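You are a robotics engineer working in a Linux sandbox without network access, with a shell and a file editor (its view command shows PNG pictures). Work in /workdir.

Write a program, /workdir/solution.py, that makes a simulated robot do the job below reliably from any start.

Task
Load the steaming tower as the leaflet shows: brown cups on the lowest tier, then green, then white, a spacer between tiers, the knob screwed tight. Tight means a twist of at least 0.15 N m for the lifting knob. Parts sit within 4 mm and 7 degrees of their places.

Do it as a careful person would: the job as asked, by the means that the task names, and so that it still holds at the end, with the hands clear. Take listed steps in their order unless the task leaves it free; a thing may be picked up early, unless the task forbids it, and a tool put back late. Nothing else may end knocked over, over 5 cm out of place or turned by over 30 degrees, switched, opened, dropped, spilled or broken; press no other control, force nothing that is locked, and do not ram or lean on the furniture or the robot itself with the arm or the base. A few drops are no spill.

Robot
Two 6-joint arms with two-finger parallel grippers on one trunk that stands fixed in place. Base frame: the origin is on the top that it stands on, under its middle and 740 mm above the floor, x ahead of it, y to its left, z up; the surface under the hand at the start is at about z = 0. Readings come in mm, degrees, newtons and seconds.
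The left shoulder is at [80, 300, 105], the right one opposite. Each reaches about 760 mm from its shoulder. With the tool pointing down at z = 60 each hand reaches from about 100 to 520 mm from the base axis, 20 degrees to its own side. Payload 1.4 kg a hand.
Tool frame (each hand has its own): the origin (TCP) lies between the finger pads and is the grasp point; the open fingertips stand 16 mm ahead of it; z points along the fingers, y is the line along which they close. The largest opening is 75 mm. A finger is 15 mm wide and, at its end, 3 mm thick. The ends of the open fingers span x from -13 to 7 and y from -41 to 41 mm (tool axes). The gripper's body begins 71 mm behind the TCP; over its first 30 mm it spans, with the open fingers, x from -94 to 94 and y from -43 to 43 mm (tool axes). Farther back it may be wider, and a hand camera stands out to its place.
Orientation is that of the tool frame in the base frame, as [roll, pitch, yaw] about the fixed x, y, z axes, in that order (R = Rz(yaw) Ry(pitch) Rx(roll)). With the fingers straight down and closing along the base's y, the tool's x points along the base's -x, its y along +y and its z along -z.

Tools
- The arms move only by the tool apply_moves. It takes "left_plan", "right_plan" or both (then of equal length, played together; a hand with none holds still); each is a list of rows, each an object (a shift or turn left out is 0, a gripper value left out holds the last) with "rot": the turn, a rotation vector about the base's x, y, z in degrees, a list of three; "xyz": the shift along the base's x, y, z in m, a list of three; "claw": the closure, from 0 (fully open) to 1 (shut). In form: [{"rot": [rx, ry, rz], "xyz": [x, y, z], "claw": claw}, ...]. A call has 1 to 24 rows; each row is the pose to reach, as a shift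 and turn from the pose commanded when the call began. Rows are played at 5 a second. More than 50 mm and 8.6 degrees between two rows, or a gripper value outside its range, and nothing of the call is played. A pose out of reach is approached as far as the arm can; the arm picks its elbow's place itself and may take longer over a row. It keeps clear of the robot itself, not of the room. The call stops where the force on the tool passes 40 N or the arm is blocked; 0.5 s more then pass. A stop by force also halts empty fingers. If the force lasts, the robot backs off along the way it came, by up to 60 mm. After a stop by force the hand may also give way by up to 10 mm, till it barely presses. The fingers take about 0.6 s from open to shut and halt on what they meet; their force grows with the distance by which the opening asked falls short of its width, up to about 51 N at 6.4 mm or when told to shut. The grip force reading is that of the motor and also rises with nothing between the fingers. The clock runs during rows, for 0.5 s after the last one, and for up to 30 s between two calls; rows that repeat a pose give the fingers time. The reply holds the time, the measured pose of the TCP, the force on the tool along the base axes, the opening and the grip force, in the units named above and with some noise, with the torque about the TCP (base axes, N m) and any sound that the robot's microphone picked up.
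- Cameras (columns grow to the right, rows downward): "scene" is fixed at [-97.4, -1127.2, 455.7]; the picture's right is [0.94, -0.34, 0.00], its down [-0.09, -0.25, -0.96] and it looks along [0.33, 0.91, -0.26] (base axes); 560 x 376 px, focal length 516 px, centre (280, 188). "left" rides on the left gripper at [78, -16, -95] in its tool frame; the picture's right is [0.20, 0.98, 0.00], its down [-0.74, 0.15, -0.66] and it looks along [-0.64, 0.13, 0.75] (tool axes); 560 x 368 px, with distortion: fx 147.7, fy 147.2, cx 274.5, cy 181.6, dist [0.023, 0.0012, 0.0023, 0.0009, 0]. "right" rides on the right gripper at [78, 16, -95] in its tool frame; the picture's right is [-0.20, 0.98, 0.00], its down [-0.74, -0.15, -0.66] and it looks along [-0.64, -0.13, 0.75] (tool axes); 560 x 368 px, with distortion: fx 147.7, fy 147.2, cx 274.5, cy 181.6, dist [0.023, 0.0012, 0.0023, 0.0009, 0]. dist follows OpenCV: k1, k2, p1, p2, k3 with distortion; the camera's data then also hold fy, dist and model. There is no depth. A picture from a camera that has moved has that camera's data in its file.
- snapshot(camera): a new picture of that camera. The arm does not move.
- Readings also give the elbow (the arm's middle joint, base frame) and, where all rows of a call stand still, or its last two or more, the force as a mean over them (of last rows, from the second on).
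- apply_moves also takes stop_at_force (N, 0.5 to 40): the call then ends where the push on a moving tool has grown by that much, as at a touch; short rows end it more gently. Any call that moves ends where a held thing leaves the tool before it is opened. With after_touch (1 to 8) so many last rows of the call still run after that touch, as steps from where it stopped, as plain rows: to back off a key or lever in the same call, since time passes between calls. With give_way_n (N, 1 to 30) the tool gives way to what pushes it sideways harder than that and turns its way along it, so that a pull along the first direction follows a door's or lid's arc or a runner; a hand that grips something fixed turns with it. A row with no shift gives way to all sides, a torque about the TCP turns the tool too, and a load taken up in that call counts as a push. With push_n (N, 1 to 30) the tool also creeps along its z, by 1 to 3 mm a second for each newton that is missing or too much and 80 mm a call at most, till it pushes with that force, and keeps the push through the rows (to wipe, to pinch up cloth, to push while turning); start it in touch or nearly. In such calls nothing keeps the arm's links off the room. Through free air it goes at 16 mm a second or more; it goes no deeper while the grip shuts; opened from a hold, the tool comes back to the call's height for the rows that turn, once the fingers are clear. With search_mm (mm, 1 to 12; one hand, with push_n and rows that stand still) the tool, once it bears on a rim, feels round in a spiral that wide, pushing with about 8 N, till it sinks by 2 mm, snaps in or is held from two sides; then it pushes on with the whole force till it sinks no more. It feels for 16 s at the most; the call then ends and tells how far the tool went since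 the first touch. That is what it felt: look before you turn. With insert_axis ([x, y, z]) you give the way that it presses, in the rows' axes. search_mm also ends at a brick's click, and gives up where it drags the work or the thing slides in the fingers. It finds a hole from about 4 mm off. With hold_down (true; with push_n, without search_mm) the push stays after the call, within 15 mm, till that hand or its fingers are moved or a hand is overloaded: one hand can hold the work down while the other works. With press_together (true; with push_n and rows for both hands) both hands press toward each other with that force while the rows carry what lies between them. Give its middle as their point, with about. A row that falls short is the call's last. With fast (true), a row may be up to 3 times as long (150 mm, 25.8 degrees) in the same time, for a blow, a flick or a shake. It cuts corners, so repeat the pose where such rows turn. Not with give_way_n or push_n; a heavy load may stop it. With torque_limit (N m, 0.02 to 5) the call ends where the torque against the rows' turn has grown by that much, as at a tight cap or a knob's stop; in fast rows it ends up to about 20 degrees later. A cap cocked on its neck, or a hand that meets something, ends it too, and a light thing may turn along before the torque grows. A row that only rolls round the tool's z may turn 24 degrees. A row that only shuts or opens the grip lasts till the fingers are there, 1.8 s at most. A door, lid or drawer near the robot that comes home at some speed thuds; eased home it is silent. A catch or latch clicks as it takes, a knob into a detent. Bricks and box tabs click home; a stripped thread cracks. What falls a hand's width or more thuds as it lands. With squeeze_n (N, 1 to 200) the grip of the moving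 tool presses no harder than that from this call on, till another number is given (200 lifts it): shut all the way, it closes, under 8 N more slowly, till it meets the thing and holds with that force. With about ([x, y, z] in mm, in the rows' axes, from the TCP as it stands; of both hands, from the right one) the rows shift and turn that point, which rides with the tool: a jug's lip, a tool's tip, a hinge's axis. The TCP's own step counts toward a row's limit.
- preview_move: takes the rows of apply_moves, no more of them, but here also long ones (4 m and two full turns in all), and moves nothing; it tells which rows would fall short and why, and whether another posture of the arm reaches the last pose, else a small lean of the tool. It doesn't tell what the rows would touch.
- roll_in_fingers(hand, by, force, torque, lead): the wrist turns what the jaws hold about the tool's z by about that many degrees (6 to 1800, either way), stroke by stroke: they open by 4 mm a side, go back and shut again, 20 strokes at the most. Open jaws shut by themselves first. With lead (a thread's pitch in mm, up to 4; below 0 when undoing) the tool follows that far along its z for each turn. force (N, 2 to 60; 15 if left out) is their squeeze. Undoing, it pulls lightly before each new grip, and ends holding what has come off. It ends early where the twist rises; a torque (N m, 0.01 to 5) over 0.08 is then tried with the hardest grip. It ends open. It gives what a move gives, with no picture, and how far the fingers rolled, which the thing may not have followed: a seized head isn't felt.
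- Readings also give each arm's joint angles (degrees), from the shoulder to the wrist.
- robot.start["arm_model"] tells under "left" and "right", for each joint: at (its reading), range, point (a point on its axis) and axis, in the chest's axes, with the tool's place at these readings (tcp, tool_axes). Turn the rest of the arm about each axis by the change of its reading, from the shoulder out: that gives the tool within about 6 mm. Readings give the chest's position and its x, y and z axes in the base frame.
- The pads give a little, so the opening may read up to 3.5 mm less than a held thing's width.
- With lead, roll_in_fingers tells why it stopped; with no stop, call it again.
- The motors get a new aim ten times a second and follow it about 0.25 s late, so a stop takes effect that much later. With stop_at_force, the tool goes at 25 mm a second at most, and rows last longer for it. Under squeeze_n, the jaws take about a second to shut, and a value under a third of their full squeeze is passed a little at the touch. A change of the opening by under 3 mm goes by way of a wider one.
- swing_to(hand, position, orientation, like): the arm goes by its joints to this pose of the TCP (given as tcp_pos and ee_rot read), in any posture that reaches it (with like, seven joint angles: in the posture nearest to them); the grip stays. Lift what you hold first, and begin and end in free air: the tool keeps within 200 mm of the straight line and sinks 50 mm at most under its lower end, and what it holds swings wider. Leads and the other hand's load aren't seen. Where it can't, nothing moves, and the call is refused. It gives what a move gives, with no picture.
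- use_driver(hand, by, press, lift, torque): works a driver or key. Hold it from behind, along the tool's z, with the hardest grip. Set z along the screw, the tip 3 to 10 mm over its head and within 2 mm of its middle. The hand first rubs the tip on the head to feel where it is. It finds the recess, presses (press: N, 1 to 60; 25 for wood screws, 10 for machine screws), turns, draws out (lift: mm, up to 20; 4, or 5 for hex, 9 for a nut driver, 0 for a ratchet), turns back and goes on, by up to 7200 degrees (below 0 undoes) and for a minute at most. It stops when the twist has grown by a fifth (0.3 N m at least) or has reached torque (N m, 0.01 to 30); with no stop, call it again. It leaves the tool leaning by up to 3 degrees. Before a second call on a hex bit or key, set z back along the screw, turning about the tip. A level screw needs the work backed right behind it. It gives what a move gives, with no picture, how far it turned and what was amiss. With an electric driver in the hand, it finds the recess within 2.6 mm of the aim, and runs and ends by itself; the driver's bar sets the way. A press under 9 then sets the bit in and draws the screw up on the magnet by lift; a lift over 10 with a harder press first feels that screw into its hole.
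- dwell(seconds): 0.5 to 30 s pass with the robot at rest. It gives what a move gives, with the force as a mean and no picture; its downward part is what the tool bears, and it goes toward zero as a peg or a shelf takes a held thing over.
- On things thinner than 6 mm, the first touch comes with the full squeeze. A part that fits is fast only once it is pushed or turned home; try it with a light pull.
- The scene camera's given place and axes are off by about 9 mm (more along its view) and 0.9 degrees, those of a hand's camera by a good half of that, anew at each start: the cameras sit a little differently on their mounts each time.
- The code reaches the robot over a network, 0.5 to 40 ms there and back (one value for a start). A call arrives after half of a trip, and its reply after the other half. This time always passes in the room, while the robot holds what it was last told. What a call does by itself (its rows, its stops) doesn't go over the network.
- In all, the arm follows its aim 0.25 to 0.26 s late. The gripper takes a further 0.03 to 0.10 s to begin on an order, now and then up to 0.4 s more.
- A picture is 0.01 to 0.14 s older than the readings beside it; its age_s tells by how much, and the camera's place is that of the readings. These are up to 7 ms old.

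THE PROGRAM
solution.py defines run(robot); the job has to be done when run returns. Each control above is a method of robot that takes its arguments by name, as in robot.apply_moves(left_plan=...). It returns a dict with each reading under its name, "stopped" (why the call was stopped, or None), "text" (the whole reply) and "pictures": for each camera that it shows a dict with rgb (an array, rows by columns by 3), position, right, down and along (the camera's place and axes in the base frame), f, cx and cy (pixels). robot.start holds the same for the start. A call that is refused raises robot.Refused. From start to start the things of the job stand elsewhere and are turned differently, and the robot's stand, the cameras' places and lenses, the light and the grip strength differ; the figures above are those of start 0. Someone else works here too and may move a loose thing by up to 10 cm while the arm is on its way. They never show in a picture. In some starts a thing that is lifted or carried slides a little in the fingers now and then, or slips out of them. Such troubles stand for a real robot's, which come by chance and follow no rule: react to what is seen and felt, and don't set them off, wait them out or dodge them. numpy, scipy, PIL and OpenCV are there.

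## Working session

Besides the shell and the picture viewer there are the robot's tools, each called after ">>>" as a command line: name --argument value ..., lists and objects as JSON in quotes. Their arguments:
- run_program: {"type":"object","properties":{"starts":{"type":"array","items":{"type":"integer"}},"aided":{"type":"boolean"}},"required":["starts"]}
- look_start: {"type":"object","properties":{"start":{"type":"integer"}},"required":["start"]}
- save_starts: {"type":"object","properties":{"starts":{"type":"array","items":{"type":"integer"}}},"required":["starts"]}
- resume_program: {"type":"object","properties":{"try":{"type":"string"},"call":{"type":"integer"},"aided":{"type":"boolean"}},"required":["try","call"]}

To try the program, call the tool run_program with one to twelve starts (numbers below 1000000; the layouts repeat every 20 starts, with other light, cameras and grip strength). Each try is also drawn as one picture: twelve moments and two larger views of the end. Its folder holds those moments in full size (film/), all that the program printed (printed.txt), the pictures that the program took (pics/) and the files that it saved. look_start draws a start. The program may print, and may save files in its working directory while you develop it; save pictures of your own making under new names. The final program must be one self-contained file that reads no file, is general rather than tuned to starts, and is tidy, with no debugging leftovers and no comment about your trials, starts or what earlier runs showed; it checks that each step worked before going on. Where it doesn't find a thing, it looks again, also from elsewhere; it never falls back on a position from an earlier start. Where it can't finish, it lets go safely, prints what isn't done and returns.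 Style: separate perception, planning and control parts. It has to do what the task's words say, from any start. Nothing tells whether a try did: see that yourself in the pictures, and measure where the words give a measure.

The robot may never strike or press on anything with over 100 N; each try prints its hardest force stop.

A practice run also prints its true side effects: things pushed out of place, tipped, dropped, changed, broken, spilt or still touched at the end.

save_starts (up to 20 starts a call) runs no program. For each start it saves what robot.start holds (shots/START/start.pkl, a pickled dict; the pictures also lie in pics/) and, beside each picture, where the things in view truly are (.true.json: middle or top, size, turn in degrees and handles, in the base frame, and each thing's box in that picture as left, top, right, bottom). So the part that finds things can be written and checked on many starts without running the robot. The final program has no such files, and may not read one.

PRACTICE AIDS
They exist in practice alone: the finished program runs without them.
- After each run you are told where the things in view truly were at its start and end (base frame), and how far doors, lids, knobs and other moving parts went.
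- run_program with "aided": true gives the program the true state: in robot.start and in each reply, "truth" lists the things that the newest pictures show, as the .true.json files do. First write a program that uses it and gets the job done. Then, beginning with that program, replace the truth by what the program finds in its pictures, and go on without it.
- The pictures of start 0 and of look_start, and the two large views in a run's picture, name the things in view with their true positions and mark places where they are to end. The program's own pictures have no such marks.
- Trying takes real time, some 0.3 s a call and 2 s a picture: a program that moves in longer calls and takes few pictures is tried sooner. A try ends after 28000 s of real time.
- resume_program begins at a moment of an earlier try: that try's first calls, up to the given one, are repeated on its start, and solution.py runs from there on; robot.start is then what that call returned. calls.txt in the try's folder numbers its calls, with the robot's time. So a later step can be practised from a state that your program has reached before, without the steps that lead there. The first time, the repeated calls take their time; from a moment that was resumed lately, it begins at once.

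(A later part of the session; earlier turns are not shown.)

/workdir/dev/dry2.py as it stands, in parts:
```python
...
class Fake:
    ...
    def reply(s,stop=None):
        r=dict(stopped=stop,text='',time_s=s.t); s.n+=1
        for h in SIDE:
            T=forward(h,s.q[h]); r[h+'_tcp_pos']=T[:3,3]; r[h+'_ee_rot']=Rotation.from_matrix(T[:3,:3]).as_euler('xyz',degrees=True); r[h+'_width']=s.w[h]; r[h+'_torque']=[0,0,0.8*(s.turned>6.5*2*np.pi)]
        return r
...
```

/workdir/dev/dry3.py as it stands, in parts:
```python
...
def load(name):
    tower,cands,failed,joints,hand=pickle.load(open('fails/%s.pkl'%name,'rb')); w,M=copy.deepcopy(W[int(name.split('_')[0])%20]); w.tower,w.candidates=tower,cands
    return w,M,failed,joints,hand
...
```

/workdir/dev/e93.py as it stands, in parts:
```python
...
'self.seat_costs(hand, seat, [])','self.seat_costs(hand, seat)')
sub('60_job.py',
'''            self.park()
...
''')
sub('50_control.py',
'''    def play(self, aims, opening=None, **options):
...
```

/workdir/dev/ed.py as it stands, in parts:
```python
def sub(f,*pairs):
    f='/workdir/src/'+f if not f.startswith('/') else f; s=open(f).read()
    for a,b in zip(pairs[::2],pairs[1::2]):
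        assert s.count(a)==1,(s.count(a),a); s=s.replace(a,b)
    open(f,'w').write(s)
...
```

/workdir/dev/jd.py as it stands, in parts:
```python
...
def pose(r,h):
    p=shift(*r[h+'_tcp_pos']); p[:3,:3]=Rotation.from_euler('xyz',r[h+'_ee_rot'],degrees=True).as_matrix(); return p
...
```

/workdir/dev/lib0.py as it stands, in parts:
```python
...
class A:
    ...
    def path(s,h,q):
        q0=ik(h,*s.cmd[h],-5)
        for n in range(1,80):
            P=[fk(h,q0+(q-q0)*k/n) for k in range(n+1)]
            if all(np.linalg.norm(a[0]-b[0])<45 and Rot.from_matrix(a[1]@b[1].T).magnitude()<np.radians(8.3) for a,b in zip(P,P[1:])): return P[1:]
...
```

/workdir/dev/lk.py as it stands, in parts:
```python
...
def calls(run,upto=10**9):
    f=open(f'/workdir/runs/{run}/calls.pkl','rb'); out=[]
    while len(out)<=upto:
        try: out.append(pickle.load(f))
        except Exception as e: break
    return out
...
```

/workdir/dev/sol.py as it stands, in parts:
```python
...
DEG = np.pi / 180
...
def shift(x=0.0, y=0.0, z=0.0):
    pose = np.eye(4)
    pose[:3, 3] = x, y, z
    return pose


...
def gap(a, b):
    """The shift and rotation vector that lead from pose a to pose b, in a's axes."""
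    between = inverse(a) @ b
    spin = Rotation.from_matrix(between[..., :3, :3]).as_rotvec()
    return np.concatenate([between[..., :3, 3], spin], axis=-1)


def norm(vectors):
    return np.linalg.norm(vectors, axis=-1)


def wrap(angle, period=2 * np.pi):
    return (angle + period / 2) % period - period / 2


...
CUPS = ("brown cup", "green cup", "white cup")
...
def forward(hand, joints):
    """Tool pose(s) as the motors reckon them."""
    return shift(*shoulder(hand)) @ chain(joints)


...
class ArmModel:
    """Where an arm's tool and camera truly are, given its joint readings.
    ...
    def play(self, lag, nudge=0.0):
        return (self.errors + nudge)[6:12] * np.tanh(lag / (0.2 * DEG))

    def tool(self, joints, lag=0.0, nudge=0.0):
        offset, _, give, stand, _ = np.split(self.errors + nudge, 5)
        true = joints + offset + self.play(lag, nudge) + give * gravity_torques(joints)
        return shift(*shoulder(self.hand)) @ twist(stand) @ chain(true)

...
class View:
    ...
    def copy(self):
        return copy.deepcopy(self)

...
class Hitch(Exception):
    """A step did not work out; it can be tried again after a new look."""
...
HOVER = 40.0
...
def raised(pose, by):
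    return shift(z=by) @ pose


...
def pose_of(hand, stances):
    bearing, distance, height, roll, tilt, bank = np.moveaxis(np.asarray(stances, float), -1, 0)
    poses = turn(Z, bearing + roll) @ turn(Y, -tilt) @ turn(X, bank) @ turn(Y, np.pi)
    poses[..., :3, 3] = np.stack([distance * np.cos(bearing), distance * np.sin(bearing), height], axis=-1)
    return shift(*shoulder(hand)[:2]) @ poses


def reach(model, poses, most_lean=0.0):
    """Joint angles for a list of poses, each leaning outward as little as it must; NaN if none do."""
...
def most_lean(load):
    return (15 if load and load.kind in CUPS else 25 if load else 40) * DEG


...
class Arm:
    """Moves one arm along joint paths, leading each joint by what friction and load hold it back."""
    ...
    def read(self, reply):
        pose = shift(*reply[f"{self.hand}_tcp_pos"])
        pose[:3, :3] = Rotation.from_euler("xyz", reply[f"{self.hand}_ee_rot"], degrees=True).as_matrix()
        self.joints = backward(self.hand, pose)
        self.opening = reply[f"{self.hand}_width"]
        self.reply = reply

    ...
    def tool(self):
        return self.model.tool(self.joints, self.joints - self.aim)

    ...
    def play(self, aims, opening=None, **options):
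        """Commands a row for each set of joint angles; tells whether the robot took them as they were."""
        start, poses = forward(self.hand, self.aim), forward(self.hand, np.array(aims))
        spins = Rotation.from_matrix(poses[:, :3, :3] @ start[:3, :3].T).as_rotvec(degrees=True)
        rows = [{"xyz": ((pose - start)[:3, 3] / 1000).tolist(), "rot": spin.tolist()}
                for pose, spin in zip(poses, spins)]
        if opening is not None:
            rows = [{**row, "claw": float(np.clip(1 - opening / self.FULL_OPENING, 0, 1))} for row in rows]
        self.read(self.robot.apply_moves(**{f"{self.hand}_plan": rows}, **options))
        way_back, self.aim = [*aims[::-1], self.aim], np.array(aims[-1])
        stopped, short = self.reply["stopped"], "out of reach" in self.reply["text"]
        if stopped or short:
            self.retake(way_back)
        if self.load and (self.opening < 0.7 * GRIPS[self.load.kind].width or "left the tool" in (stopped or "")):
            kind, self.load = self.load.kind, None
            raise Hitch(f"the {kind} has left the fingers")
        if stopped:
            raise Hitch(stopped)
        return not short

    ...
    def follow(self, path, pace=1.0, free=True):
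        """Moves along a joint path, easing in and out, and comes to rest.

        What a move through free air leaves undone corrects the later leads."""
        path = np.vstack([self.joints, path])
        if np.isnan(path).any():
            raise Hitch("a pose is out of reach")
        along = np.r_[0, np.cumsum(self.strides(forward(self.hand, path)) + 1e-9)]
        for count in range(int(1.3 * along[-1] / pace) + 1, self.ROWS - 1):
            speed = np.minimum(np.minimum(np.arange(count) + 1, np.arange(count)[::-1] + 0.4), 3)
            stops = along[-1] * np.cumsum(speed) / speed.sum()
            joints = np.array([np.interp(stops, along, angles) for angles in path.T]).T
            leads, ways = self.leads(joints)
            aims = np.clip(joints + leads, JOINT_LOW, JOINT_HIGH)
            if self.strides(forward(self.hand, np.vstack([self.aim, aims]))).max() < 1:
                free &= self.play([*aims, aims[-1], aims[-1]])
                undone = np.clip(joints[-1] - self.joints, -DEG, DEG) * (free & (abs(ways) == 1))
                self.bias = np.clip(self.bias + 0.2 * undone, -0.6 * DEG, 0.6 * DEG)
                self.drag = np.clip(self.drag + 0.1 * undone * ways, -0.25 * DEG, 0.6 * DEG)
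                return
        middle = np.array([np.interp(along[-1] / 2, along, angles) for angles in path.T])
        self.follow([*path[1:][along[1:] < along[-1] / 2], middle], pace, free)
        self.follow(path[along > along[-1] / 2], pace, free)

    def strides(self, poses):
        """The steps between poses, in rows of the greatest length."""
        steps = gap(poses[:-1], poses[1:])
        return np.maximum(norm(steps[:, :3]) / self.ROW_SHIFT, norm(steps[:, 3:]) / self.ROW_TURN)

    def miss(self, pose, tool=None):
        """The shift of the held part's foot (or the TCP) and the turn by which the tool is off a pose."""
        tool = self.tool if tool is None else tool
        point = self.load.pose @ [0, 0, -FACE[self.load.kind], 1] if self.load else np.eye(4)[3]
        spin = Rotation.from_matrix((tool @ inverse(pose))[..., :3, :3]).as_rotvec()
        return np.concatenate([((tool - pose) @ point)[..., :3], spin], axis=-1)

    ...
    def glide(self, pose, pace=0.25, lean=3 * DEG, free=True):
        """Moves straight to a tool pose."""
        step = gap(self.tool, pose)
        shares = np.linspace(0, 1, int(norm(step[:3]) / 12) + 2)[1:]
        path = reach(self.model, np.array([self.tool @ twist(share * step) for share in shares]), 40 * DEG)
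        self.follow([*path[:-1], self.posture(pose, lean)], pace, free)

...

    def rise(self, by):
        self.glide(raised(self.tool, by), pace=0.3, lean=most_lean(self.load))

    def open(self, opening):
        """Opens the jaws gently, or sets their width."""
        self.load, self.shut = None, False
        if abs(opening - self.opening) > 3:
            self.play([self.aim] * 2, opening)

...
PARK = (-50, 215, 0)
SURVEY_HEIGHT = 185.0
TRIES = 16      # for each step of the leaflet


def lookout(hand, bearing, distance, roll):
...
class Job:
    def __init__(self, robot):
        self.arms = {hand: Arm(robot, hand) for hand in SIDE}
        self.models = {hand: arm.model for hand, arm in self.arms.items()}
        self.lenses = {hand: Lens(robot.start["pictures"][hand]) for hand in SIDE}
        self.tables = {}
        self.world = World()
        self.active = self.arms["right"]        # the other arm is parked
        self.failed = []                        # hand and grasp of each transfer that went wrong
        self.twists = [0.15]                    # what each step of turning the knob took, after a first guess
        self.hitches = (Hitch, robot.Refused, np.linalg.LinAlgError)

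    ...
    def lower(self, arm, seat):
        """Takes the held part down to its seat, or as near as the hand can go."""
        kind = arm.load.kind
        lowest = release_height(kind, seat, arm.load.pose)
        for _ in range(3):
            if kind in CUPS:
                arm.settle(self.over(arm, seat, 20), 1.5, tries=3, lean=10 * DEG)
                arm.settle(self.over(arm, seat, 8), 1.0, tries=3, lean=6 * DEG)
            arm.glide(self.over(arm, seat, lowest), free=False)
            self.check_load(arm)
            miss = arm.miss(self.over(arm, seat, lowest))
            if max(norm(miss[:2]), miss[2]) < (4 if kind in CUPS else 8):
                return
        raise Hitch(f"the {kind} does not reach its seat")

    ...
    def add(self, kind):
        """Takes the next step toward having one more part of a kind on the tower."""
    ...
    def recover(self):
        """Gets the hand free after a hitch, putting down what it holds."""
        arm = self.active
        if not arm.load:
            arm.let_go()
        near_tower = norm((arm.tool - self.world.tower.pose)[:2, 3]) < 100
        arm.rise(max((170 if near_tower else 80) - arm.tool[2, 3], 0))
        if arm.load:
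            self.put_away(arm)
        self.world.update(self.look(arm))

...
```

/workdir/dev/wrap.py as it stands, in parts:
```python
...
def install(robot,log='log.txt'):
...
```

```bash
cd /workdir/dev; cat > t61.py <<'E'
import pickle,numpy as np
np.set_printoptions(precision=2,suppress=True,linewidth=220)
R=pickle.load(open('t60.pkl','rb'))
for k in ('brown cup','green cup','white cup','spacer','knob'):
    Q=[r for r in R if r['kind']==k]; s=np.array([r['r'][0,0] for r in Q]); m=np.array([r['r'][:,0].max() for r in Q])
    print(k,len(Q),'fail %.2f'%(s<=.55).mean(),'share pct',np.percentile(s,[1,5,25,50,75]),'multi fail %.2f'%(m<=.55).mean())
    e=np.array([r['z']-r['true'] for r in Q if r['true']]); print('   z err',np.percentile(e,[0,1,5,50,95,99,100]))
    for r in Q:
        i=r['r'][:,0].argmax()
        if abs(r['r'][i,1])>2.5 and r['r'][i,0]>0.3 or (r['true'] and abs(r['z']-r['true'])>6): print('     ',r['b'],r['run'],r['n'],r['tag'][-28:],'err',r['true'] and round(r['z']-r['true'],1),r['r'][:,0],r['r'][:,1].round(1))
E
python t61.py | cut -c1-200 | head -120
```

```text
brown cup 614 fail 0.01 share pct [0.48 0.73 0.75 0.77 0.79] multi fail 0.01
   z err [-7.45 -5.68 -1.82 -0.16  1.04  2.05 13.32]
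      020 226 150 nsfer/place/bring/check_load err -7.4 [0.81 0.79 0.77 0.35 0.81 0.38] [ 0.1  1.5  2.9  4.3 -1.4 -2.4]
      020 228 80 add/transfer/pick/check_load err 1.6 [0.79 0.79 0.79 0.48 0.79 0.  ] [-2.5 -2.6 -2.6 -3.  -2.5  nan]
      020 228 82 nsfer/place/bring/check_load err -6.3 [0.79 0.79 0.77 0.   0.79 0.  ] [-0.1  0.5  0.9  nan -0.6  nan]
      020 228 103 add/transfer/pick/check_load err 13.3 [0. 0. 0. 0. 0. 0.] [nan nan nan nan nan nan]
      020 229 159 nsfer/place/lower/check_load err 7.0 [0.83 0.83 0.83 0.83 0.83 0.42] [-7.3 -7.3 -7.3 -7.3 -7.4 -6.1]
      021 228 125 nsfer/place/bring/check_load err 2.2 [0.79 0.79 0.77 0.54 0.   0.  ] [-2.8 -2.8 -2.9 -3.3  nan  nan]
      021 232 73 nsfer/place/bring/check_load err -6.4 [0.75 0.75 0.   0.   0.75 0.  ] [ 0.   0.7  nan  nan -0.8  nan]
      021 233 74 nsfer/place/bring/check_load err -7.4 [0.75 0.75 0.   0.   0.77 0.  ] [0.1 0.1 nan nan 0.1 nan]
      021 234 148 nsfer/place/bring/check_load err 1.7 [0.77 0.75 0.75 0.46 0.   0.  ] [-4.2 -4.1 -4.2 -4.5  nan  nan]
      023 253 90 add/transfer/pick/check_load err 3.9 [0.79 0.79 0.79 0.79 0.   0.  ] [-5.7 -5.7 -5.8 -5.8  nan  nan]
      023 257 139 add/transfer/pick/check_load err 2.5 [0.79 0.79 0.77 0.44 0.   0.  ] [-3.1 -3.1 -3.2 -3.6  nan  nan]
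      023 272 177 transfer/set_down/check_load err 3.8 [0.73 0.75 0.77 0.   0.   0.  ] [-3.7 -3.7 -3.8  nan  nan  nan]
green cup 622 fail 0.01 share pct [0.56 0.6  0.69 0.75 0.77] multi fail 0.01
   z err [-8.72 -6.64 -2.65 -0.24  0.96  1.37  2.41]
      020 221 261 nsfer/place/bring/check_load err -0.6 [0.75 0.75 0.62 0.   0.   0.  ] [-2.7 -2.7 -2.8  nan  nan  nan]
      020 223 307 nsfer/place/bring/check_load err 0.9 [0.83 0.83 0.81 0.81 0.81 0.81] [-5.1 -5.2 -5.3 -5.4 -5.1 -5. ]
      020 223 309 nsfer/place/bring/check_load err -7.3 [0.79 0.79 0.79 0.79 0.79 0.79] [1.8 1.7 1.6 1.4 1.8 1.8]
      020 225 273 nsfer/place/bring/check_load err -8.5 [0.65 0.69 0.69 0.   0.65 0.6 ] [ 0.1 -0.7 -1.7  nan  1.   2. ]
      020 226 253 nsfer/place/bring/check_load err -6.0 [0.75 0.79 0.   0.   0.81 0.21] [ 0.2  0.9  nan  nan -0.6  1.9]
      020 226 303 nsfer/place/bring/check_load err -8.7 [0.77 0.75 0.75 0.17 0.75 0.  ] [ -0.3   1.9   3.9 -17.9  -2.5   nan]
      020 227 278 nsfer/place/bring/check_load err -6.9 [0.67 0.67 0.   0.   0.67 0.  ] [ 0.3  1.1  nan  nan -0.5  nan]
      021 227 279 nsfer/place/bring/check_load err -6.7 [0.69 0.67 0.   0.   0.67 0.  ] [ 0.3  1.   nan  nan -0.4  nan]
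      021 228 323 nsfer/place/bring/check_load err -8.2 [0.79 0.81 0.77 0.31 0.79 0.81] [  0.    1.7   3.2 -16.2  -1.7  -3.6]
      021 228 331 nsfer/place/lower/check_load err -0.6 [0.62 0.58 0.62 0.27 0.56 0.58] [-2.7 -0.4 -3.  -6.  -0.1 -0.1]
      021 232 270 nsfer/place/bring/check_load err -6.4 [0.77 0.77 0.   0.   0.77 0.  ] [-0.3  0.4  nan  nan -1.1  nan]
      021 232 296 nsfer/place/bring/check_load err -6.0 [0.81 0.79 0.79 0.   0.79 0.23] [-0.1 -0.9 -1.8  nan  0.7  3.7]
      021 233 306 nsfer/place/bring/check_load err -6.9 [0.75 0.75 0.75 0.42 0.75 0.75] [ 0.2 -0.4 -1.  -2.9  0.6  1. ]
      023 257 350 nsfer/place/bring/check_load err 2.2 [0.75 0.77 0.75 0.   0.   0.  ] [-3.8 -3.8 -3.8  nan  nan  nan]
      023 272 377 nsfer/place/bring/check_load err -0.3 [0.69 0.65 0.65 0.25 0.69 0.69] [  2.6   2.6   2.6 -11.2   2.6   2.6]
      029 318 216 nsfer/place/bring/check_load err 0.5 [0.75 0.75 0.73 0.   0.   0.  ] [-2.8 -2.8 -2.8  nan  nan  nan]
white cup 650 fail 0.00 share pct [1. 1. 1. 1. 1.] multi fail 0.00
   z err [-32.54  -7.02  -3.95  -0.74   0.75   1.57  73.14]
      020 223 412 nsfer/place/bring/check_load err -1.4 [1.   1.   1.   1.   1.   0.94] [-3.4 -3.2 -3.  -3.  -3.7 -3.4]
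      020 223 494 put_away/set_down/check_load err -32.5 [0. 0. 0. 0. 0. 0.] [nan nan nan nan nan nan]
      020 226 445 nsfer/place/bring/check_load err 73.1 [1.   1.   1.   0.62 1.   1.  ] [-0.1  0.1  0.3 -2.8 -0.2  0.1]
      020 228 546 nsfer/place/bring/check_load err -7.4 [1.   1.   1.   0.   1.   0.96] [ 0.1  0.7  1.1  nan -0.7 -1.3]
      020 229 527 nsfer/place/bring/check_load err -8.9 [1.   1.   1.   1.   1.   0.96] [-3.7 -2.1 -0.6  0.8 -5.4 -6.6]
      020 229 529 nsfer/place/bring/check_load err -7.0 [1. 1. 1. 1. 1. 1.] [ 0.1  0.4  0.8  1.2 -0.3 -0.7]
      021 233 467 nsfer/place/bring/check_load err -6.4 [1.   1.   0.98 0.46 1.   1.  ] [ 0.3  0.7  1.1 -9.8 -0.2 -0.7]
      021 234 400 nsfer/place/bring/check_load err -7.6 [1.   1.   1.   0.   1.   0.88] [-0.1  0.7  1.5  nan -0.9 -1.2]
      021 235 402 nsfer/place/bring/check_load err 47.4 [1. 1. 1. 0. 1. 1.] [-0. -0.  0. nan  0.  0.]
      021 237 448 nsfer/place/bring/check_load err -7.0 [1.   1.   1.   0.73 1.   1.  ] [ 0.2  1.2  2.4  2.4 -0.8 -1.9]
      023 253 569 add/transfer/pick/check_load err None [1. 1. 1. 1. 1. 1.] [-3.4 -3.3 -3.4 -3.5 -3.5 -3.5]
      023 254 440 nsfer/place/bring/check_load err -9.3 [1.   1.   0.98 0.   1.   0.31] [-0.   0.9  1.5  nan -0.6 10.3]
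      029 318 382 nsfer/place/bring/check_load err 3.2 [1. 1. 1. 1. 1. 0.] [-5.7 -5.6 -5.6 -5.5 -5.5  nan]
spacer 387 fail 1.00 share pct [0.   0.   0.   0.23 0.38] multi fail 0.99
   z err [-10.05  -3.75  -1.29  -0.2    0.63   1.09   2.53]
      020 222 185 nsfer/place/bring/check_load err -1.2 [0.   0.   0.33 0.   0.   0.  ] [ nan  nan -4.4  nan  nan  nan]
      020 222 188 sfer/place/thread/check_load err 0.3 [0.   0.29 0.35 0.35 0.   0.  ] [  nan  -4.6  -6.2 -12.    nan   nan]
      020 222 190 nsfer/place/lower/check_load err 0.5 [0.   0.33 0.   0.   0.   0.  ] [ nan -4.3  nan  nan  nan  nan]
      020 222 335 sfer/place/thread/check_load err -0.5 [0.   0.29 0.23 0.33 0.   0.  ] [ nan -1.1 -9.7 -9.9  nan  nan]
      020 223 175 nsfer/place/lower/check_load err -0.3 [0.33 0.46 0.   0.   0.   0.21] [-2.  -3.5  nan  nan  nan  8.7]
      020 224 173 nsfer/place/lower/check_load err -0.2 [0.   0.35 0.   0.   0.   0.  ] [ nan -2.8  nan  nan  nan  nan]
      020 224 346 sfer/place/thread/check_load err -1.1 [0.   0.35 0.   0.   0.   0.  ] [ nan -2.8  nan  nan  nan  nan]
      020 224 348 nsfer/place/lower/check_load err -0.2 [0.   0.42 0.   0.   0.   0.  ] [ nan -2.6  nan  nan  nan  nan]
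      020 225 185 nsfer/place/lower/check_load err 0.3 [0.   0.35 0.   0.   0.   0.  ] [ nan -3.7  nan  nan  nan  nan]
      020 226 181 sfer/place/thread/check_load err -1.6 [0.   0.33 0.   0.   0.   0.  ] [ nan -2.7  nan  nan  nan  nan]
      020 226 183 nsfer/place/lower/check_load err 0.1 [0.   0.33 0.   0.   0.   0.  ] [ nan -2.7  nan  nan  nan  nan]
      020 226 328 add/transfer/pick/check_load err -0.2 [0.   0.31 0.35 0.   0.   0.  ] [ nan -2.2 -3.7  nan  nan  nan]
      020 226 330 nsfer/place/bring/check_load err -3.5 [0.   0.38 0.33 0.   0.38 0.  ] [ nan -3.9 -3.6  nan  2.4  nan]
      020 226 332 nsfer/place/bring/check_load err 0.3 [0.   0.42 0.4  0.31 0.33 0.  ] [  nan  -3.5  -3.6 -11.1   2.5   nan]
      020 226 335 sfer/place/thread/check_load err -1.1 [0.   0.44 0.38 0.   0.31 0.  ] [ nan -4.1 -4.7  nan  3.   nan]
      020 226 337 nsfer/place/lower/check_load err 0.1 [0.29 0.31 0.38 0.   0.   0.21] [-2.  -2.1 -2.9  nan  nan  9. ]
      020 227 174 add/transfer/pick/check_load err 0.1 [0.35 0.   0.   0.4  0.   0.  ] [  0.1   nan   nan -13.8   nan   nan]
      020 227 183 nsfer/place/lower/check_load err 0.6 [0.   0.44 0.   0.   0.   0.27] [ nan -4.2  nan  nan  nan  7.2]
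      020 228 225 nsfer/place/lower/check_load err 0.4 [0.  0.4 0.  0.  0.  0. ] [ nan -3.1  nan  nan  nan  nan]
      020 229 176 nsfer/place/bring/check_load err -1.0 [0.44 0.31 0.33 0.33 0.44 0.44] [ 5.9 -0.4 -0.3 -0.3  5.7  5.5]
      020 229 178 nsfer/place/bring/check_load err -2.7 [0.4  0.   0.   0.   0.42 0.44] [5.8 nan nan nan 6.1 6.2]
      020 229 181 sfer/place/thread/check_load err -0.3 [0.44 0.   0.   0.   0.42 0.38] [6.2 nan nan nan 6.3 6.5]
      020 230 192 nsfer/place/lower/check_load err 0.4 [0.   0.42 0.   0.   0.   0.  ] [ nan -3.4  nan  nan  nan  nan]
      020 230 346 nsfer/place/lower/check_load err 0.7 [0.   0.44 0.   0.   0.   0.  ] [ nan -2.9  nan  nan  nan  nan]
      020 231 185 nsfer/place/lower/check_load err 0.5 [0.   0.33 0.   0.   0.   0.25] [ nan -2.8  nan  nan  nan  8.5]
      021 221 175 nsfer/place/lower/check_load err -0.2 [0.   0.38 0.   0.   0.   0.  ] [ nan -2.6  nan  nan  nan  nan]
      021 221 327 put_away/set_down/check_load err -3.4 [0.42 0.44 0.42 0.38 0.44 0.42] [ -3.2  -7.2 -11.1 -14.9   0.9   5.1]
      021 221 349 put_away/set_down/check_load err -5.5 [0.56 0.54 0.6  0.52 0.62 0.6 ] [ -0.8  -4.2  -7.7 -11.2   2.7   6.1]
      021 221 376 put_away/set_down/check_load err -2.7 [0.48 0.48 0.48 0.33 0.46 0.46] [ -3.1 -10.1 -17.4 -22.    3.8  10.3]
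      021 227 184 sfer/place/thread/check_load err -1.2 [0.   0.23 0.   0.33 0.   0.  ] [  nan  -3.1   nan -13.8   nan   nan]
      021 227 186 nsfer/place/lower/check_load err -0.5 [0.   0.4  0.   0.   0.   0.27] [ nan -3.7  nan  nan  nan  8. ]
      021 227 332 nsfer/place/bring/check_load err -0.6 [0.   0.33 0.38 0.   0.   0.  ] [ nan -3.5 -3.6  nan  nan  nan]
      021 227 335 sfer/place/thread/check_load err -1.0 [0.   0.   0.38 0.   0.   0.  ] [ nan  nan -4.1  nan  nan  nan]
      021 228 185 nsfer/place/lower/check_load err 0.2 [0.   0.35 0.   0.   0.   0.  ] [ nan -3.6  nan  nan  nan  nan]
      021 228 379 put_away/set_down/check_load err -10.1 [0.21 0.27 0.27 0.35 0.21 0.21] [ -0.   -4.1  -8.1 -12.    3.9   8.1]
      021 228 406 put_away/set_down/check_load err -9.2 [0.46 0.5  0.5  0.46 0.52 0.54] [ -0.6  -4.8  -9.1 -13.4   3.6   7.8]
      021 232 204 sfer/place/thread/check_load err -0.4 [0.   0.31 0.   0.   0.   0.  ] [ nan -3.1  nan  nan  nan  nan]
      021 232 206 nsfer/place/lower/check_load err -0.0 [0.   0.42 0.   0.   0.   0.  ] [ nan -3.9  nan  nan  nan  nan]
      021 232 357 nsfer/place/bring/check_load err -0.0 [0.   0.   0.42 0.   0.   0.  ] [ nan  nan -2.9  nan  nan  nan]
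      021 232 360 sfer/place/thread/check_load err -0.8 [0.48 0.48 0.5  0.   0.   0.31] [-2.6 -2.8 -3.1  nan  nan  5.1]
      021 233 180 nsfer/place/lower/check_load err -0.3 [0.  0.4 0.  0.  0.  0. ] [ nan -2.9  nan  nan  nan  nan]
      021 234 181 nsfer/place/lower/check_load err 0.3 [0.  0.4 0.  0.  0.  0. ] [ nan -2.5  nan  nan  nan  nan]
      021 235 168 nsfer/place/lower/check_load err 0.5 [0.   0.38 0.   0.   0.   0.  ] [ nan -2.7  nan  nan  nan  nan]
      021 235 321 nsfer/place/bring/check_load err -0.6 [0.   0.35 0.35 0.   0.   0.  ] [ nan -3.7 -3.   nan  nan  nan]
      021 235 323 nsfer/place/bring/check_load err -1.1 [0.   0.   0.38 0.   0.   0.  ] [ nan  nan -2.6  nan  nan  nan]
      021 235 328 nsfer/place/lower/check_load err -0.2 [0.31 0.33 0.   0.33 0.   0.  ] [ -1.6  -3.3   nan -11.8   nan   nan]
      021 236 182 nsfer/place/lower/check_load err 0.1 [0.   0.31 0.   0.   0.   0.  ] [ nan -2.8  nan  nan  nan  nan]
      021 236 337 sfer/place/thread/check_load err -0.8 [0.   0.38 0.   0.   0.   0.  ] [ nan -2.6  nan  nan  nan  nan]
      021 237 167 nsfer/place/lower/check_load err -0.2 [0.   0.33 0.   0.   0.   0.  ] [ nan -2.5  nan  nan  nan  nan]
      021 237 324 nsfer/place/bring/check_load err -0.1 [0.   0.   0.42 0.   0.   0.  ] [ nan  nan -2.5  nan  nan  nan]
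      021 238 334 sfer/place/thread/check_load err -1.6 [0.35 0.   0.   0.4  0.   0.  ] [  0.5   nan   nan -13.4   nan   nan]
      021 238 336 nsfer/place/lower/check_load err -0.9 [0.35 0.   0.   0.4  0.   0.  ] [ -1.    nan   nan -12.7   nan   nan]
      021 239 191 nsfer/place/lower/check_load err -0.1 [0.   0.33 0.   0.   0.   0.  ] [ nan -4.4  nan  nan  nan  nan]
      021 239 328 nsfer/place/bring/check_load err -0.1 [0.   0.33 0.   0.   0.   0.  ] [ nan -2.9  nan  nan  nan  nan]
      021 239 333 sfer/place/thread/check_load err -0.8 [0.   0.33 0.   0.21 0.   0.  ] [  nan  -3.4   nan -13.1   nan   nan]
      021 239 335 nsfer/place/lower/check_load err -0.1 [0.   0.38 0.   0.   0.   0.21] [ nan -3.2  nan  nan  nan  8.5]
      021 240 192 nsfer/place/lower/check_load err 0.3 [0.   0.38 0.   0.   0.   0.  ] [nan -3. nan nan nan nan]
      023 253 248 nsfer/place/lower/check_load err 0.1 [0.   0.33 0.   0.   0.   0.  ] [ nan -2.7  nan  nan  nan  nan]
      023 254 400 sfer/place/thread/check_load err -1.2 [0.   0.33 0.   0.   0.   0.  ] [ nan -3.6  nan  nan  nan  nan]
      023 255 172 add/transfer/pick/check_load err 0.4 [0.46 0.   0.   0.48 0.   0.  ] [  0.1   nan   nan -12.6   nan   nan]
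      023 255 182 nsfer/place/lower/check_load err 0.3 [0.   0.35 0.   0.   0.   0.  ] [ nan -2.8  nan  nan  nan  nan]
      023 256 160 nsfer/place/bring/check_load err -0.6 [0.38 0.33 0.   0.4  0.   0.  ] [  0.1  -0.1   nan -15.6   nan   nan]
      023 256 167 nsfer/place/lower/check_load err 0.3 [0.   0.33 0.   0.   0.   0.  ] [ nan -3.1  nan  nan  nan  nan]
      023 256 358 sfer/place/thread/check_load err -0.2 [0.   0.4  0.42 0.   0.35 0.  ] [ nan -2.9 -3.   nan  1.4  nan]
      023 257 234 nsfer/place/lower/check_load err 0.0 [0.   0.35 0.   0.   0.   0.  ] [ nan -2.6  nan  nan  nan  nan]
      023 257 458 put_away/set_down/check_load err 2.5 [0.21 0.52 0.52 0.54 0.1  0.  ] [16.4 10.4  8.   5.4 24.6  nan]
      023 258 376 add/transfer/pick/check_load err 0.2 [0.   0.33 0.   0.   0.   0.  ] [nan -3. nan nan nan nan]
      023 258 383 sfer/place/thread/check_load err -0.3 [0.25 0.4  0.   0.   0.   0.  ] [-1.1 -4.2  nan  nan  nan  nan]
      023 258 385 nsfer/place/lower/check_load err 0.1 [0.   0.29 0.   0.38 0.   0.21] [  nan  -2.9   nan -12.6   nan   8.6]
      023 259 173 nsfer/place/lower/check_load err 0.1 [0.   0.38 0.   0.   0.   0.  ] [ nan -2.6  nan  nan  nan  nan]
      023 261 171 nsfer/place/lower/check_load err 0.3 [0.  0.4 0.  0.  0.  0. ] [ nan -3.4  nan  nan  nan  nan]
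```

```bash
cd /workdir/dev; python t61.py | cut -c1-200 | grep -A8 "^knob"; cat ../runs/*/printed.txt | grep "^Step" | sed 's/Step [0-9]*: //; s/brown\|green\|white/X/' | sort | uniq -c | sort -rn; cat > t62.py <<'E'
from lk import *
rows=[]
for b in sys.argv[1:]:
  for d in sorted(glob.glob('/workdir/runs/%s*'%b)):
    C=calls(os.path.basename(d)); cmd={}
    for n,(name,kw,r) in enumerate(C):
        def meas(h):
            p=shift(*r[h+'_tcp_pos']); p[:3,:3]=Rotation.from_euler('xyz',r[h+'_ee_rot'],degrees=True).as_matrix(); return p
        if name=='swing_to':
            p=shift(*kw['position']); p[:3,:3]=Rotation.from_euler('xyz',kw['orientation'],degrees=True).as_matrix(); cmd[kw['hand']]=p
        if name=='apply_moves':
            h='left' if 'left_plan' in kw else 'right'; row=kw[h+'_plan'][-1]
            if not row or r['stopped'] or 'out of reach' in r['text']: continue
            p=cmd[h].copy(); p[:3,3]+=np.array(row['xyz'])*1000; p[:3,:3]=Rotation.from_rotvec(row['rot'],degrees=True).as_matrix()@p[:3,:3]; cmd[h]=p
            g=gap(p,meas(h)); rows.append((norm(g[:3]),norm(g[3:])/DEG,int(b),int(d.split('start')[1]),n,len(C),norm(np.array(r[h+'_wrist_force']))))
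R=np.array(rows); print(len(R)); print(np.percentile(R[:,:2],[50,90,99,99.9,100],axis=0).T)
print(R[np.argsort(-R[:,0])[:12]]); print(R[np.argsort(-R[:,1])[:12]])
E
python t62.py 019 020 021 023
```

```text
knob 176 fail 0.24 share pct [0.39 0.45 0.56 0.6  0.65] multi fail 0.17
   z err [-1.77 -1.77 -1.77 -1.77 -1.77 -1.77 -1.77]
      020 223 553 sfer/place/thread/check_load err None [0.   0.58 0.56 0.42 0.42 0.29] [ nan -5.6 -6.7 -7.4  0.9  8.2]
     35 the hand does not get to its place.
     30 the X cup has left the fingers.
     21 the X cup is not seen on its seat.
     18 the X cup is not where it was.
     11 the X cup's place is out of reach with this grasp.
     10 the spacer is not where it was.
      7 the tier has left the fingers.
      7 the spacer has left the fingers.
      6 no clear way was found.
      2 the tier is not where it was.
      2 the X cup or the tower has moved.
      2 the X cup does not reach its seat.
      1 the spacer does not reach its seat.
      1 the knob is not where it was.
      1 the fingers missed the spacer.
      1 the fallen X cup is out of reach.
      1 a pose is out of reach.
25047
[[ 6.37 11.95 19.21 25.24 52.56]
 [ 1.48  2.24  3.36  4.88 12.58]]
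[[ 52.56  12.58  19.   212.   329.   752.     1.99]
 [ 43.31   6.61  19.   212.   332.   752.     2.39]
 [ 42.12   7.06  19.   212.   330.   752.     4.88]
 [ 39.6    6.59  19.   212.   331.   752.     3.81]
 [ 36.79   6.46  21.   235.   354.   688.     3.41]
 [ 36.14   6.13  21.   235.   355.   688.     3.2 ]
 [ 33.6    9.13  20.   227.   486.   704.    16.22]
 [ 29.55   5.08  23.   255.   404.   741.     4.79]
 [ 28.98   4.47  19.   215.   377.   965.     5.9 ]
 [ 28.94   3.18  19.   209.   477.   721.     2.99]
 [ 28.93   3.79  19.   212.   333.   752.     6.02]
 [ 27.83   3.87  21.   235.   353.   688.     2.95]]
[[ 52.56  12.58  19.   212.   329.   752.     1.99]
 [ 33.6    9.13  20.   227.   486.   704.    16.22]
 [ 27.14   7.12  19.   212.   160.   752.     7.41]
 [ 42.12   7.06  19.   212.   330.   752.     4.88]
 [ 43.31   6.61  19.   212.   332.   752.     2.39]
 [ 39.6    6.59  19.   212.   331.   752.     3.81]
 [ 36.79   6.46  21.   235.   354.   688.     3.41]
 [ 22.34   6.15  21.   232.   504.   856.     3.27]
 [ 36.14   6.13  21.   235.   355.   688.     3.2 ]
 [ 19.45   5.99  21.   232.    43.   856.     1.24]
 [ 24.54   5.95  21.   232.   543.   856.     1.44]
 [ 22.75   5.78  21.   232.   479.   856.     1.84]]
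```

```bash
cd /workdir/dev; cat ed.py; python - <<'E'
def sub(f,a,b):
    p='/workdir/src/'+f; s=open(p).read(); assert s.count(a)==1,(f,a,s.count(a)); open(p,'w').write(s.replace(a,b))
sub('50_control.py','''        stopped, short = self.reply["stopped"], "out of reach" in self.reply["text"]
        if stopped or short:
''','''        stopped, short = self.reply["stopped"], "out of reach" in self.reply["text"]
        if not (stopped or short) and self.strides([self.aim, self.joints])[0] > 1:
            stopped = "the hand is held back"
        if stopped or short:
''')
sub('50_control.py','''np.cumsum(self.strides(forward(self.hand, path)) + 1e-9)]''','''np.cumsum(self.strides(path) + 1e-9)]''')
sub('50_control.py','''if self.strides(forward(self.hand, np.vstack([self.aim, aims]))).max() < 1:''','''if self.strides([self.aim, *aims]).max() < 1:''')
sub('50_control.py','''        middle = np.array([np.interp(along[-1] / 2, along, angles) for angles in path.T])
''','''        if along[-1] < 1:       # the path is short, but the last command lies too far from it
            self.play([(self.aim + self.joints) / 2, self.joints])
        middle = np.array([np.interp(along[-1] / 2, along, angles) for angles in path.T])
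''')
sub('50_control.py','''    def strides(self, poses):
        """The steps between poses, in rows of the greatest length."""
''','''    def strides(self, path):
        """The steps of a joint path, in rows of the greatest length."""
        poses = forward(self.hand, np.array(path))
''')
sub('50_control.py','''    def rise(self, by):
        self.glide(raised(self.tool, by), pace=0.3, lean=most_lean(self.load))
''','''    def rise(self, by):
        """Lifts the tool by so much, or as far as it can go."""
        poses, lean = np.linspace(raised(self.tool, by), self.tool, 20), most_lean(self.load)
        self.glide(poses[np.isfinite(reach(self.model, poses, lean)).all(1).argmax()], pace=0.3, lean=lean)
''')
sub('60_job.py','''SURVEY_HEIGHT = 185.0
''','''SURVEY_HEIGHT = 185.0
CLEAR_HEIGHT = 170.0    # of the TCP, for the fingers and what they hold to be over the stud
SLIDE = 12.0    # how far a held part may have slid down unseen
''')
sub('60_job.py','''            if max(norm(miss[:2]), miss[2]) < (4 if kind in CUPS else 8):
''','''            if max(norm(miss[:2]), miss[2] - SLIDE * (kind == "spacer")) < (4 if kind in CUPS else 8):
''')
sub('60_job.py','''        arm.rise(max((170 if near_tower else 80) - arm.tool[2, 3], 0))
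''','''        height = CLEAR_HEIGHT + 2 * SLIDE * bool(arm.load) if near_tower else 2 * HOVER
        arm.rise(max(height - arm.tool[2, 3], 0))
''')
sub('60_job.py','''(Hitch, robot.Refused, np.linalg.LinAlgError)''','''(Hitch, robot.Refused, ValueError)       # the last from a fit that has degenerated''')
E
python build.py; awk 'length>120' sol.py; grep -n "strides" *.py | grep -v "^build_\|^sol.py" | head; python - <<'E'
import sys; sys.path.insert(0,'/workdir/dev')
from sol import *
m=ArmModel('right',np.array([0,25,77,78,0,0])*DEG)
for d in (160,200,260,320,380,440,500):
  for roll in (0,60):
    out=[]
    for z in (150,160,170,182,194):
        P=pose_of('right',[0.5,d,z,roll*DEG,0,0]); q=reach(m,P[None],40*DEG)[0]
        out.append(round(norm(gap(P,m.tool(q))[3:])/DEG,1) if np.isfinite(q).all() else None)
    print(d,roll,*out)
E
```

```text
def sub(f,*pairs):
    f='/workdir/src/'+f if not f.startswith('/') else f; s=open(f).read()
    for a,b in zip(pairs[::2],pairs[1::2]):
        assert s.count(a)==1,(s.count(a),a); s=s.replace(a,b)
    open(f,'w').write(s)
def cut(f,a,b,new=''):
    f='/workdir/src/'+f if not f.startswith('/') else f; s=open(f).read(); i=s.index(a); j=s.index(b,i+1) if b else len(s)
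    open(f,'w').write(s[:i]+new+s[j:])
fallback_017.py:1754:        along = np.r_[0, np.cumsum(self.strides(forward(self.hand, path)) + 1e-9)]
fallback_017.py:1761:            if self.strides(forward(self.hand, np.vstack([self.aim, aims]))).max() < 1:
fallback_017.py:1771:    def strides(self, poses):
160 0 0.0 0.0 2.0 6.0 10.0
160 60 0.0 0.0 3.5 7.5 11.5
200 0 0.0 0.0 0.0 3.0 6.5
200 60 0.0 0.0 0.0 4.0 7.0
260 0 0.0 0.0 0.0 3.0 6.0
260 60 0.0 0.0 0.0 2.5 5.5
320 0 0.0 1.0 3.0 5.5 8.0
320 60 0.0 0.0 2.0 4.0 6.5
380 0 5.0 6.5 8.5 10.5 12.5
380 60 2.5 4.5 6.0 8.0 10.5
440 0 12.5 14.0 15.5 17.5 19.0
440 60 9.0 10.5 12.0 14.0 16.0
500 0 23.5 25.0 26.5 28.0 30.0
500 60 18.5 20.0 21.0 23.0 25.0
```

```bash
cd /workdir; cat > dev/devpull.py <<'E'
import sys, traceback; sys.path.insert(0,'/workdir/dev')
import wrap, sol
from sol import *
done=set()
hold0,lower0,thread0=Arm.hold,Job.lower,Job.thread
def hold(a,kind,pose): hold0(a,kind,raised(pose,10) if kind=='spacer' and pose[2,2]>.99 else pose)
def force(j,arm,steps):
    n=len(j.world.tower.stack)
    if n in steps and n not in done: done.add(n); raise Hitch('FORCED with '+arm.load.kind)
def lower(j,arm,seat): lower0(j,arm,seat); force(j,arm,(1,4,5,10,11,15))
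def thread(j,arm,seat): thread0(j,arm,seat); force(j,arm,(16,))
Arm.hold,Job.lower,Job.thread=hold,lower,thread
def run(robot):
    try: sol.run(wrap.install(robot))
    except Exception as e:
        wrap.LOG.write(traceback.format_exc()); wrap.LOG.flush(); raise SystemExit('crash: %r'%e)
E
cp dev/devpull.py solution.py
```

```text
(no output)
```

>>> run_program --starts '[318,302,306,314]' --aided true

```text
start 318: the program crashed; ended at 0 s after 0 calls; force stops 0; side effects: none; picture: runs/030_start318/film.png
truly, at the start (base frame, mm): tower base middle [337.0, -54.0, 66.0], turned -93.0 degrees; bean cake cup middle [335.0, -377.0, 13.0], turned -43.0 degrees; bean cake cup middle [168.0, -175.0, 13.0], turned -76.0 degrees; bean cake cup middle [499.0, -280.0, 13.0], turned 20.0 degrees; bean cake cup middle [417.0, -282.0, 13.0], turned -121.0 degrees; tier spacer middle [142.0, -18.0, 13.0], turned -99.0 degrees; cup tier middle [402.0, 149.0, 9.0], turned -83.0 degrees; pandan cake cup middle [202.0, -398.0, 13.0], turned 15.0 degrees; pandan cake cup middle [499.0, -197.0, 13.0], turned -27.0 degrees; pandan cake cup middle [335.0, -277.0, 13.0], turned 93.0 degrees; pandan cake cup middle [605.0, -330.0, 13.0], turned 92.0 degrees; tier spacer middle [144.0, 96.0, 13.0], turned 55.0 degrees; cup tier middle [219.0, 350.0, 9.0], turned 179.0 degrees; shrimp cake cup middle [463.0, -379.0, 13.0], turned -42.0 degrees; shrimp cake cup middle [299.0, -193.0, 13.0], turned 59.0 degrees; shrimp cake cup middle [205.0, -263.0, 13.0], turned -71.0 degrees
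truly, at the end (base frame, mm): tower base middle [337.0, -54.0, 66.0], turned -93.0 degrees; bean cake cup middle [335.0, -377.0, 13.0], turned -43.0 degrees; bean cake cup middle [168.0, -175.0, 13.0], turned -76.0 degrees; bean cake cup middle [499.0, -280.0, 13.0], turned 20.0 degrees; bean cake cup middle [417.0, -282.0, 13.0], turned -121.0 degrees; tier spacer middle [142.0, -18.0, 13.0], turned -99.0 degrees; cup tier middle [402.0, 149.0, 9.0], turned -83.0 degrees; pandan cake cup middle [202.0, -398.0, 13.0], turned 15.0 degrees; pandan cake cup middle [499.0, -197.0, 13.0], turned -27.0 degrees; pandan cake cup middle [335.0, -277.0, 13.0], turned 93.0 degrees; pandan cake cup middle [605.0, -330.0, 13.0], turned 92.0 degrees; tier spacer middle [144.0, 96.0, 13.0], turned 55.0 degrees; cup tier middle [219.0, 350.0, 9.0], turned 179.0 degrees; shrimp cake cup middle [463.0, -379.0, 13.0], turned -42.0 degrees; shrimp cake cup middle [299.0, -193.0, 13.0], turned 59.0 degrees; shrimp cake cup middle [205.0, -263.0, 13.0], turned -71.0 degrees
Traceback (most recent call last):
  File "solution.py", line 14, in run
    try: sol.run(wrap.install(robot))
                 ^^^^^^^^^^^^
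AttributeError: 'function' object has no attribute 'install'

During handling of the above exception, another exception occurred:

Traceback (most recent call last):
  File "solution.py", line 16, in run
    wrap.LOG.write(traceback.format_exc()); wrap.LOG.flush(); raise SystemExit('crash: %r'%e)
    ^^^^^^^^
AttributeError: 'function' object has no attribute 'LOG'

start 302: the program crashed; ended at 0 s after 0 calls; force stops 0; side effects: none; picture: runs/030_start302/film.png
truly, at the start (base frame, mm): tower base middle [212.0, -154.0, 66.0], turned 93.0 degrees; bean cake cup middle [335.0, -467.0, 13.0], turned 145.0 degrees; bean cake cup middle [353.0, -199.0, 13.0], turned -99.0 degrees; bean cake cup middle [499.0, -380.0, 13.0], turned 20.0 degrees; bean cake cup middle [417.0, -382.0, 13.0], turned -121.0 degrees; cup tier middle [401.0, -35.0, 9.0], turned -92.0 degrees; pandan cake cup middle [147.0, -453.0, 13.0], turned -25.0 degrees; pandan cake cup middle [499.0, -297.0, 13.0], turned -27.0 degrees; pandan cake cup middle [337.0, -387.0, 13.0], turned 95.0 degrees; pandan cake cup middle [512.0, -508.0, 13.0], turned 87.0 degrees; tier spacer middle [180.0, 33.0, 13.0], turned -82.0 degrees; cup tier middle [423.0, 208.0, 9.0], turned 31.0 degrees; shrimp cake cup middle [428.0, -493.0, 13.0], turned -56.0 degrees; shrimp cake cup middle [252.0, -291.0, 13.0], turned 31.0 degrees; shrimp cake cup middle [159.0, -365.0, 13.0], turned -72.0 degrees; shrimp cake cup middle [345.0, -293.0, 13.0], turned 172.0 degrees
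truly, at the end (base frame, mm): tower base middle [212.0, -154.0, 66.0], turned 93.0 degrees; bean cake cup middle [335.0, -467.0, 13.0], turned 145.0 degrees; bean cake cup middle [353.0, -199.0, 13.0], turned -99.0 degrees; bean cake cup middle [499.0, -380.0, 13.0], turned 20.0 degrees; bean cake cup middle [417.0, -382.0, 13.0], turned -121.0 degrees; cup tier middle [401.0, -35.0, 9.0], turned -92.0 degrees; pandan cake cup middle [147.0, -453.0, 13.0], turned -25.0 degrees; pandan cake cup middle [499.0, -297.0, 13.0], turned -27.0 degrees; pandan cake cup middle [337.0, -387.0, 13.0], turned 95.0 degrees; pandan cake cup middle [512.0, -508.0, 13.0], turned 87.0 degrees; tier spacer middle [180.0, 33.0, 13.0], turned -82.0 degrees; cup tier middle [423.0, 208.0, 9.0], turned 31.0 degrees; shrimp cake cup middle [428.0, -493.0, 13.0], turned -56.0 degrees; shrimp cake cup middle [252.0, -291.0, 13.0], turned 31.0 degrees; shrimp cake cup middle [159.0, -365.0, 13.0], turned -72.0 degrees; shrimp cake cup middle [345.0, -293.0, 13.0], turned 172.0 degrees
Traceback (most recent call last):
  File "solution.py", line 14, in run
    try: sol.run(wrap.install(robot))
                 ^^^^^^^^^^^^
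AttributeError: 'function' object has no attribute 'install'

During handling of the above exception, another exception occurred:

Traceback (most recent call last):
  File "solution.py", line 16, in run
    wrap.LOG.write(traceback.format_exc()); wrap.LOG.flush(); raise SystemExit('crash: %r'%e)
    ^^^^^^^^
AttributeError: 'function' object has no attribute 'LOG'

start 306: the program crashed; ended at 0 s after 0 calls; force stops 0; side effects: none; picture: runs/030_start306/film.png
truly, at the start (base frame, mm): tower base middle [183.0, 142.0, 66.0], turned 88.0 degrees; bean cake cup middle [335.0, -167.0, 13.0], turned 145.0 degrees; bean cake cup middle [499.0, -80.0, 13.0], turned 20.0 degrees; bean cake cup middle [417.0, -82.0, 13.0], turned -121.0 degrees; cup tier middle [394.0, 301.0, 9.0], turned -70.0 degrees; pandan cake cup middle [194.0, -168.0, 13.0], turned -9.0 degrees; pandan cake cup middle [499.0, 3.0, 13.0], turned -27.0 degrees; pandan cake cup middle [335.0, -79.0, 13.0], turned 99.0 degrees; pandan cake cup middle [540.0, -202.0, 13.0], turned -168.0 degrees; tier spacer middle [203.0, 256.0, 13.0], turned -115.0 degrees; cup tier middle [211.0, 519.0, 9.0], turned -123.0 degrees; shrimp cake cup middle [430.0, -201.0, 13.0], turned -58.0 degrees; shrimp cake cup middle [369.0, 85.0, 13.0], turned 74.0 degrees; shrimp cake cup middle [215.0, -71.0, 13.0], turned -23.0 degrees; shrimp cake cup middle [418.0, -1.0, 13.0], turned -179.0 degrees; lifting knob middle [468.0, 98.0, 14.0], turned -93.0 degrees
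truly, at the end (base frame, mm): tower base middle [183.0, 142.0, 66.0], turned 88.0 degrees; bean cake cup middle [335.0, -167.0, 13.0], turned 145.0 degrees; bean cake cup middle [499.0, -80.0, 13.0], turned 20.0 degrees; bean cake cup middle [417.0, -82.0, 13.0], turned -121.0 degrees; cup tier middle [394.0, 301.0, 9.0], turned -70.0 degrees; pandan cake cup middle [194.0, -168.0, 13.0], turned -9.0 degrees; pandan cake cup middle [499.0, 3.0, 13.0], turned -27.0 degrees; pandan cake cup middle [335.0, -79.0, 13.0], turned 99.0 degrees; pandan cake cup middle [540.0, -202.0, 13.0], turned -168.0 degrees; tier spacer middle [203.0, 256.0, 13.0], turned -115.0 degrees; cup tier middle [211.0, 519.0, 9.0], turned -123.0 degrees; shrimp cake cup middle [430.0, -201.0, 13.0], turned -58.0 degrees; shrimp cake cup middle [369.0, 85.0, 13.0], turned 74.0 degrees; shrimp cake cup middle [215.0, -71.0, 13.0], turned -23.0 degrees; shrimp cake cup middle [418.0, -1.0, 13.0], turned -179.0 degrees; lifting knob middle [468.0, 98.0, 14.0], turned -93.0 degrees
Traceback (most recent call last):
  File "solution.py", line 14, in run
    try: sol.run(wrap.install(robot))
                 ^^^^^^^^^^^^
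AttributeError: 'function' object has no attribute 'install'

During handling of the above exception, another exception occurred:

Traceback (most recent call last):
  File "solution.py", line 16, in run
    wrap.LOG.write(traceback.format_exc()); wrap.LOG.flush(); raise SystemExit('crash: %r'%e)
    ^^^^^^^^
AttributeError: 'function' object has no attribute 'LOG'

start 314: the program crashed; ended at 0 s after 0 calls; force stops 0; side effects: none; picture: runs/030_start314/film.png
truly, at the start (base frame, mm): tower base middle [321.0, 43.0, 66.0], turned -89.0 degrees; bean cake cup middle [333.0, -302.0, 13.0], turned 151.0 degrees; bean cake cup middle [161.0, 22.0, 13.0], turned -104.0 degrees; bean cake cup middle [499.0, -180.0, 13.0], turned 20.0 degrees; bean cake cup middle [417.0, -182.0, 13.0], turned -121.0 degrees; tier spacer middle [235.0, 182.0, 13.0], turned -94.0 degrees; cup tier middle [438.0, 250.0, 9.0], turned -78.0 degrees; pandan cake cup middle [217.0, -280.0, 13.0], turned 36.0 degrees; pandan cake cup middle [499.0, -97.0, 13.0], turned -27.0 degrees; pandan cake cup middle [245.0, -92.0, 13.0], turned 73.0 degrees; pandan cake cup middle [628.0, -204.0, 13.0], turned 84.0 degrees; tier spacer middle [148.0, 112.0, 13.0], turned -60.0 degrees; cup tier middle [221.0, 391.0, 9.0], turned -78.0 degrees; shrimp cake cup middle [472.0, -273.0, 13.0], turned -69.0 degrees; shrimp cake cup middle [335.0, -97.0, 13.0], turned 51.0 degrees; shrimp cake cup middle [145.0, -135.0, 13.0], turned -57.0 degrees
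truly, at the end (base frame, mm): tower base middle [321.0, 43.0, 66.0], turned -89.0 degrees; bean cake cup middle [333.0, -302.0, 13.0], turned 151.0 degrees; bean cake cup middle [161.0, 22.0, 13.0], turned -104.0 degrees; bean cake cup middle [499.0, -180.0, 13.0], turned 20.0 degrees; bean cake cup middle [417.0, -182.0, 13.0], turned -121.0 degrees; tier spacer middle [235.0, 182.0, 13.0], turned -94.0 degrees; cup tier middle [438.0, 250.0, 9.0], turned -78.0 degrees; pandan cake cup middle [217.0, -280.0, 13.0], turned 36.0 degrees; pandan cake cup middle [499.0, -97.0, 13.0], turned -27.0 degrees; pandan cake cup middle [245.0, -92.0, 13.0], turned 73.0 degrees; pandan cake cup middle [628.0, -204.0, 13.0], turned 84.0 degrees; tier spacer middle [148.0, 112.0, 13.0], turned -60.0 degrees; cup tier middle [221.0, 391.0, 9.0], turned -78.0 degrees; shrimp cake cup middle [472.0, -273.0, 13.0], turned -69.0 degrees; shrimp cake cup middle [335.0, -97.0, 13.0], turned 51.0 degrees; shrimp cake cup middle [145.0, -135.0, 13.0], turned -57.0 degrees
Traceback (most recent call last):
  File "solution.py", line 14, in run
    try: sol.run(wrap.install(robot))
                 ^^^^^^^^^^^^
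AttributeError: 'function' object has no attribute 'install'

During handling of the above exception, another exception occurred:

Traceback (most recent call last):
  File "solution.py", line 16, in run
    wrap.LOG.write(traceback.format_exc()); wrap.LOG.flush(); raise SystemExit('crash: %r'%e)
    ^^^^^^^^
AttributeError: 'function' object has no attribute 'LOG'
```

```bash
cd /workdir; sed -i 's/^from sol import \*/from sol import Arm, Job, Hitch, raised/' dev/devpull.py; cp dev/devpull.py solution.py; python -c "
import runpy; g=runpy.run_path('solution.py'); print(g['wrap'].install)"
```

```text
<function install at 0x7ff06022d1c0>
```

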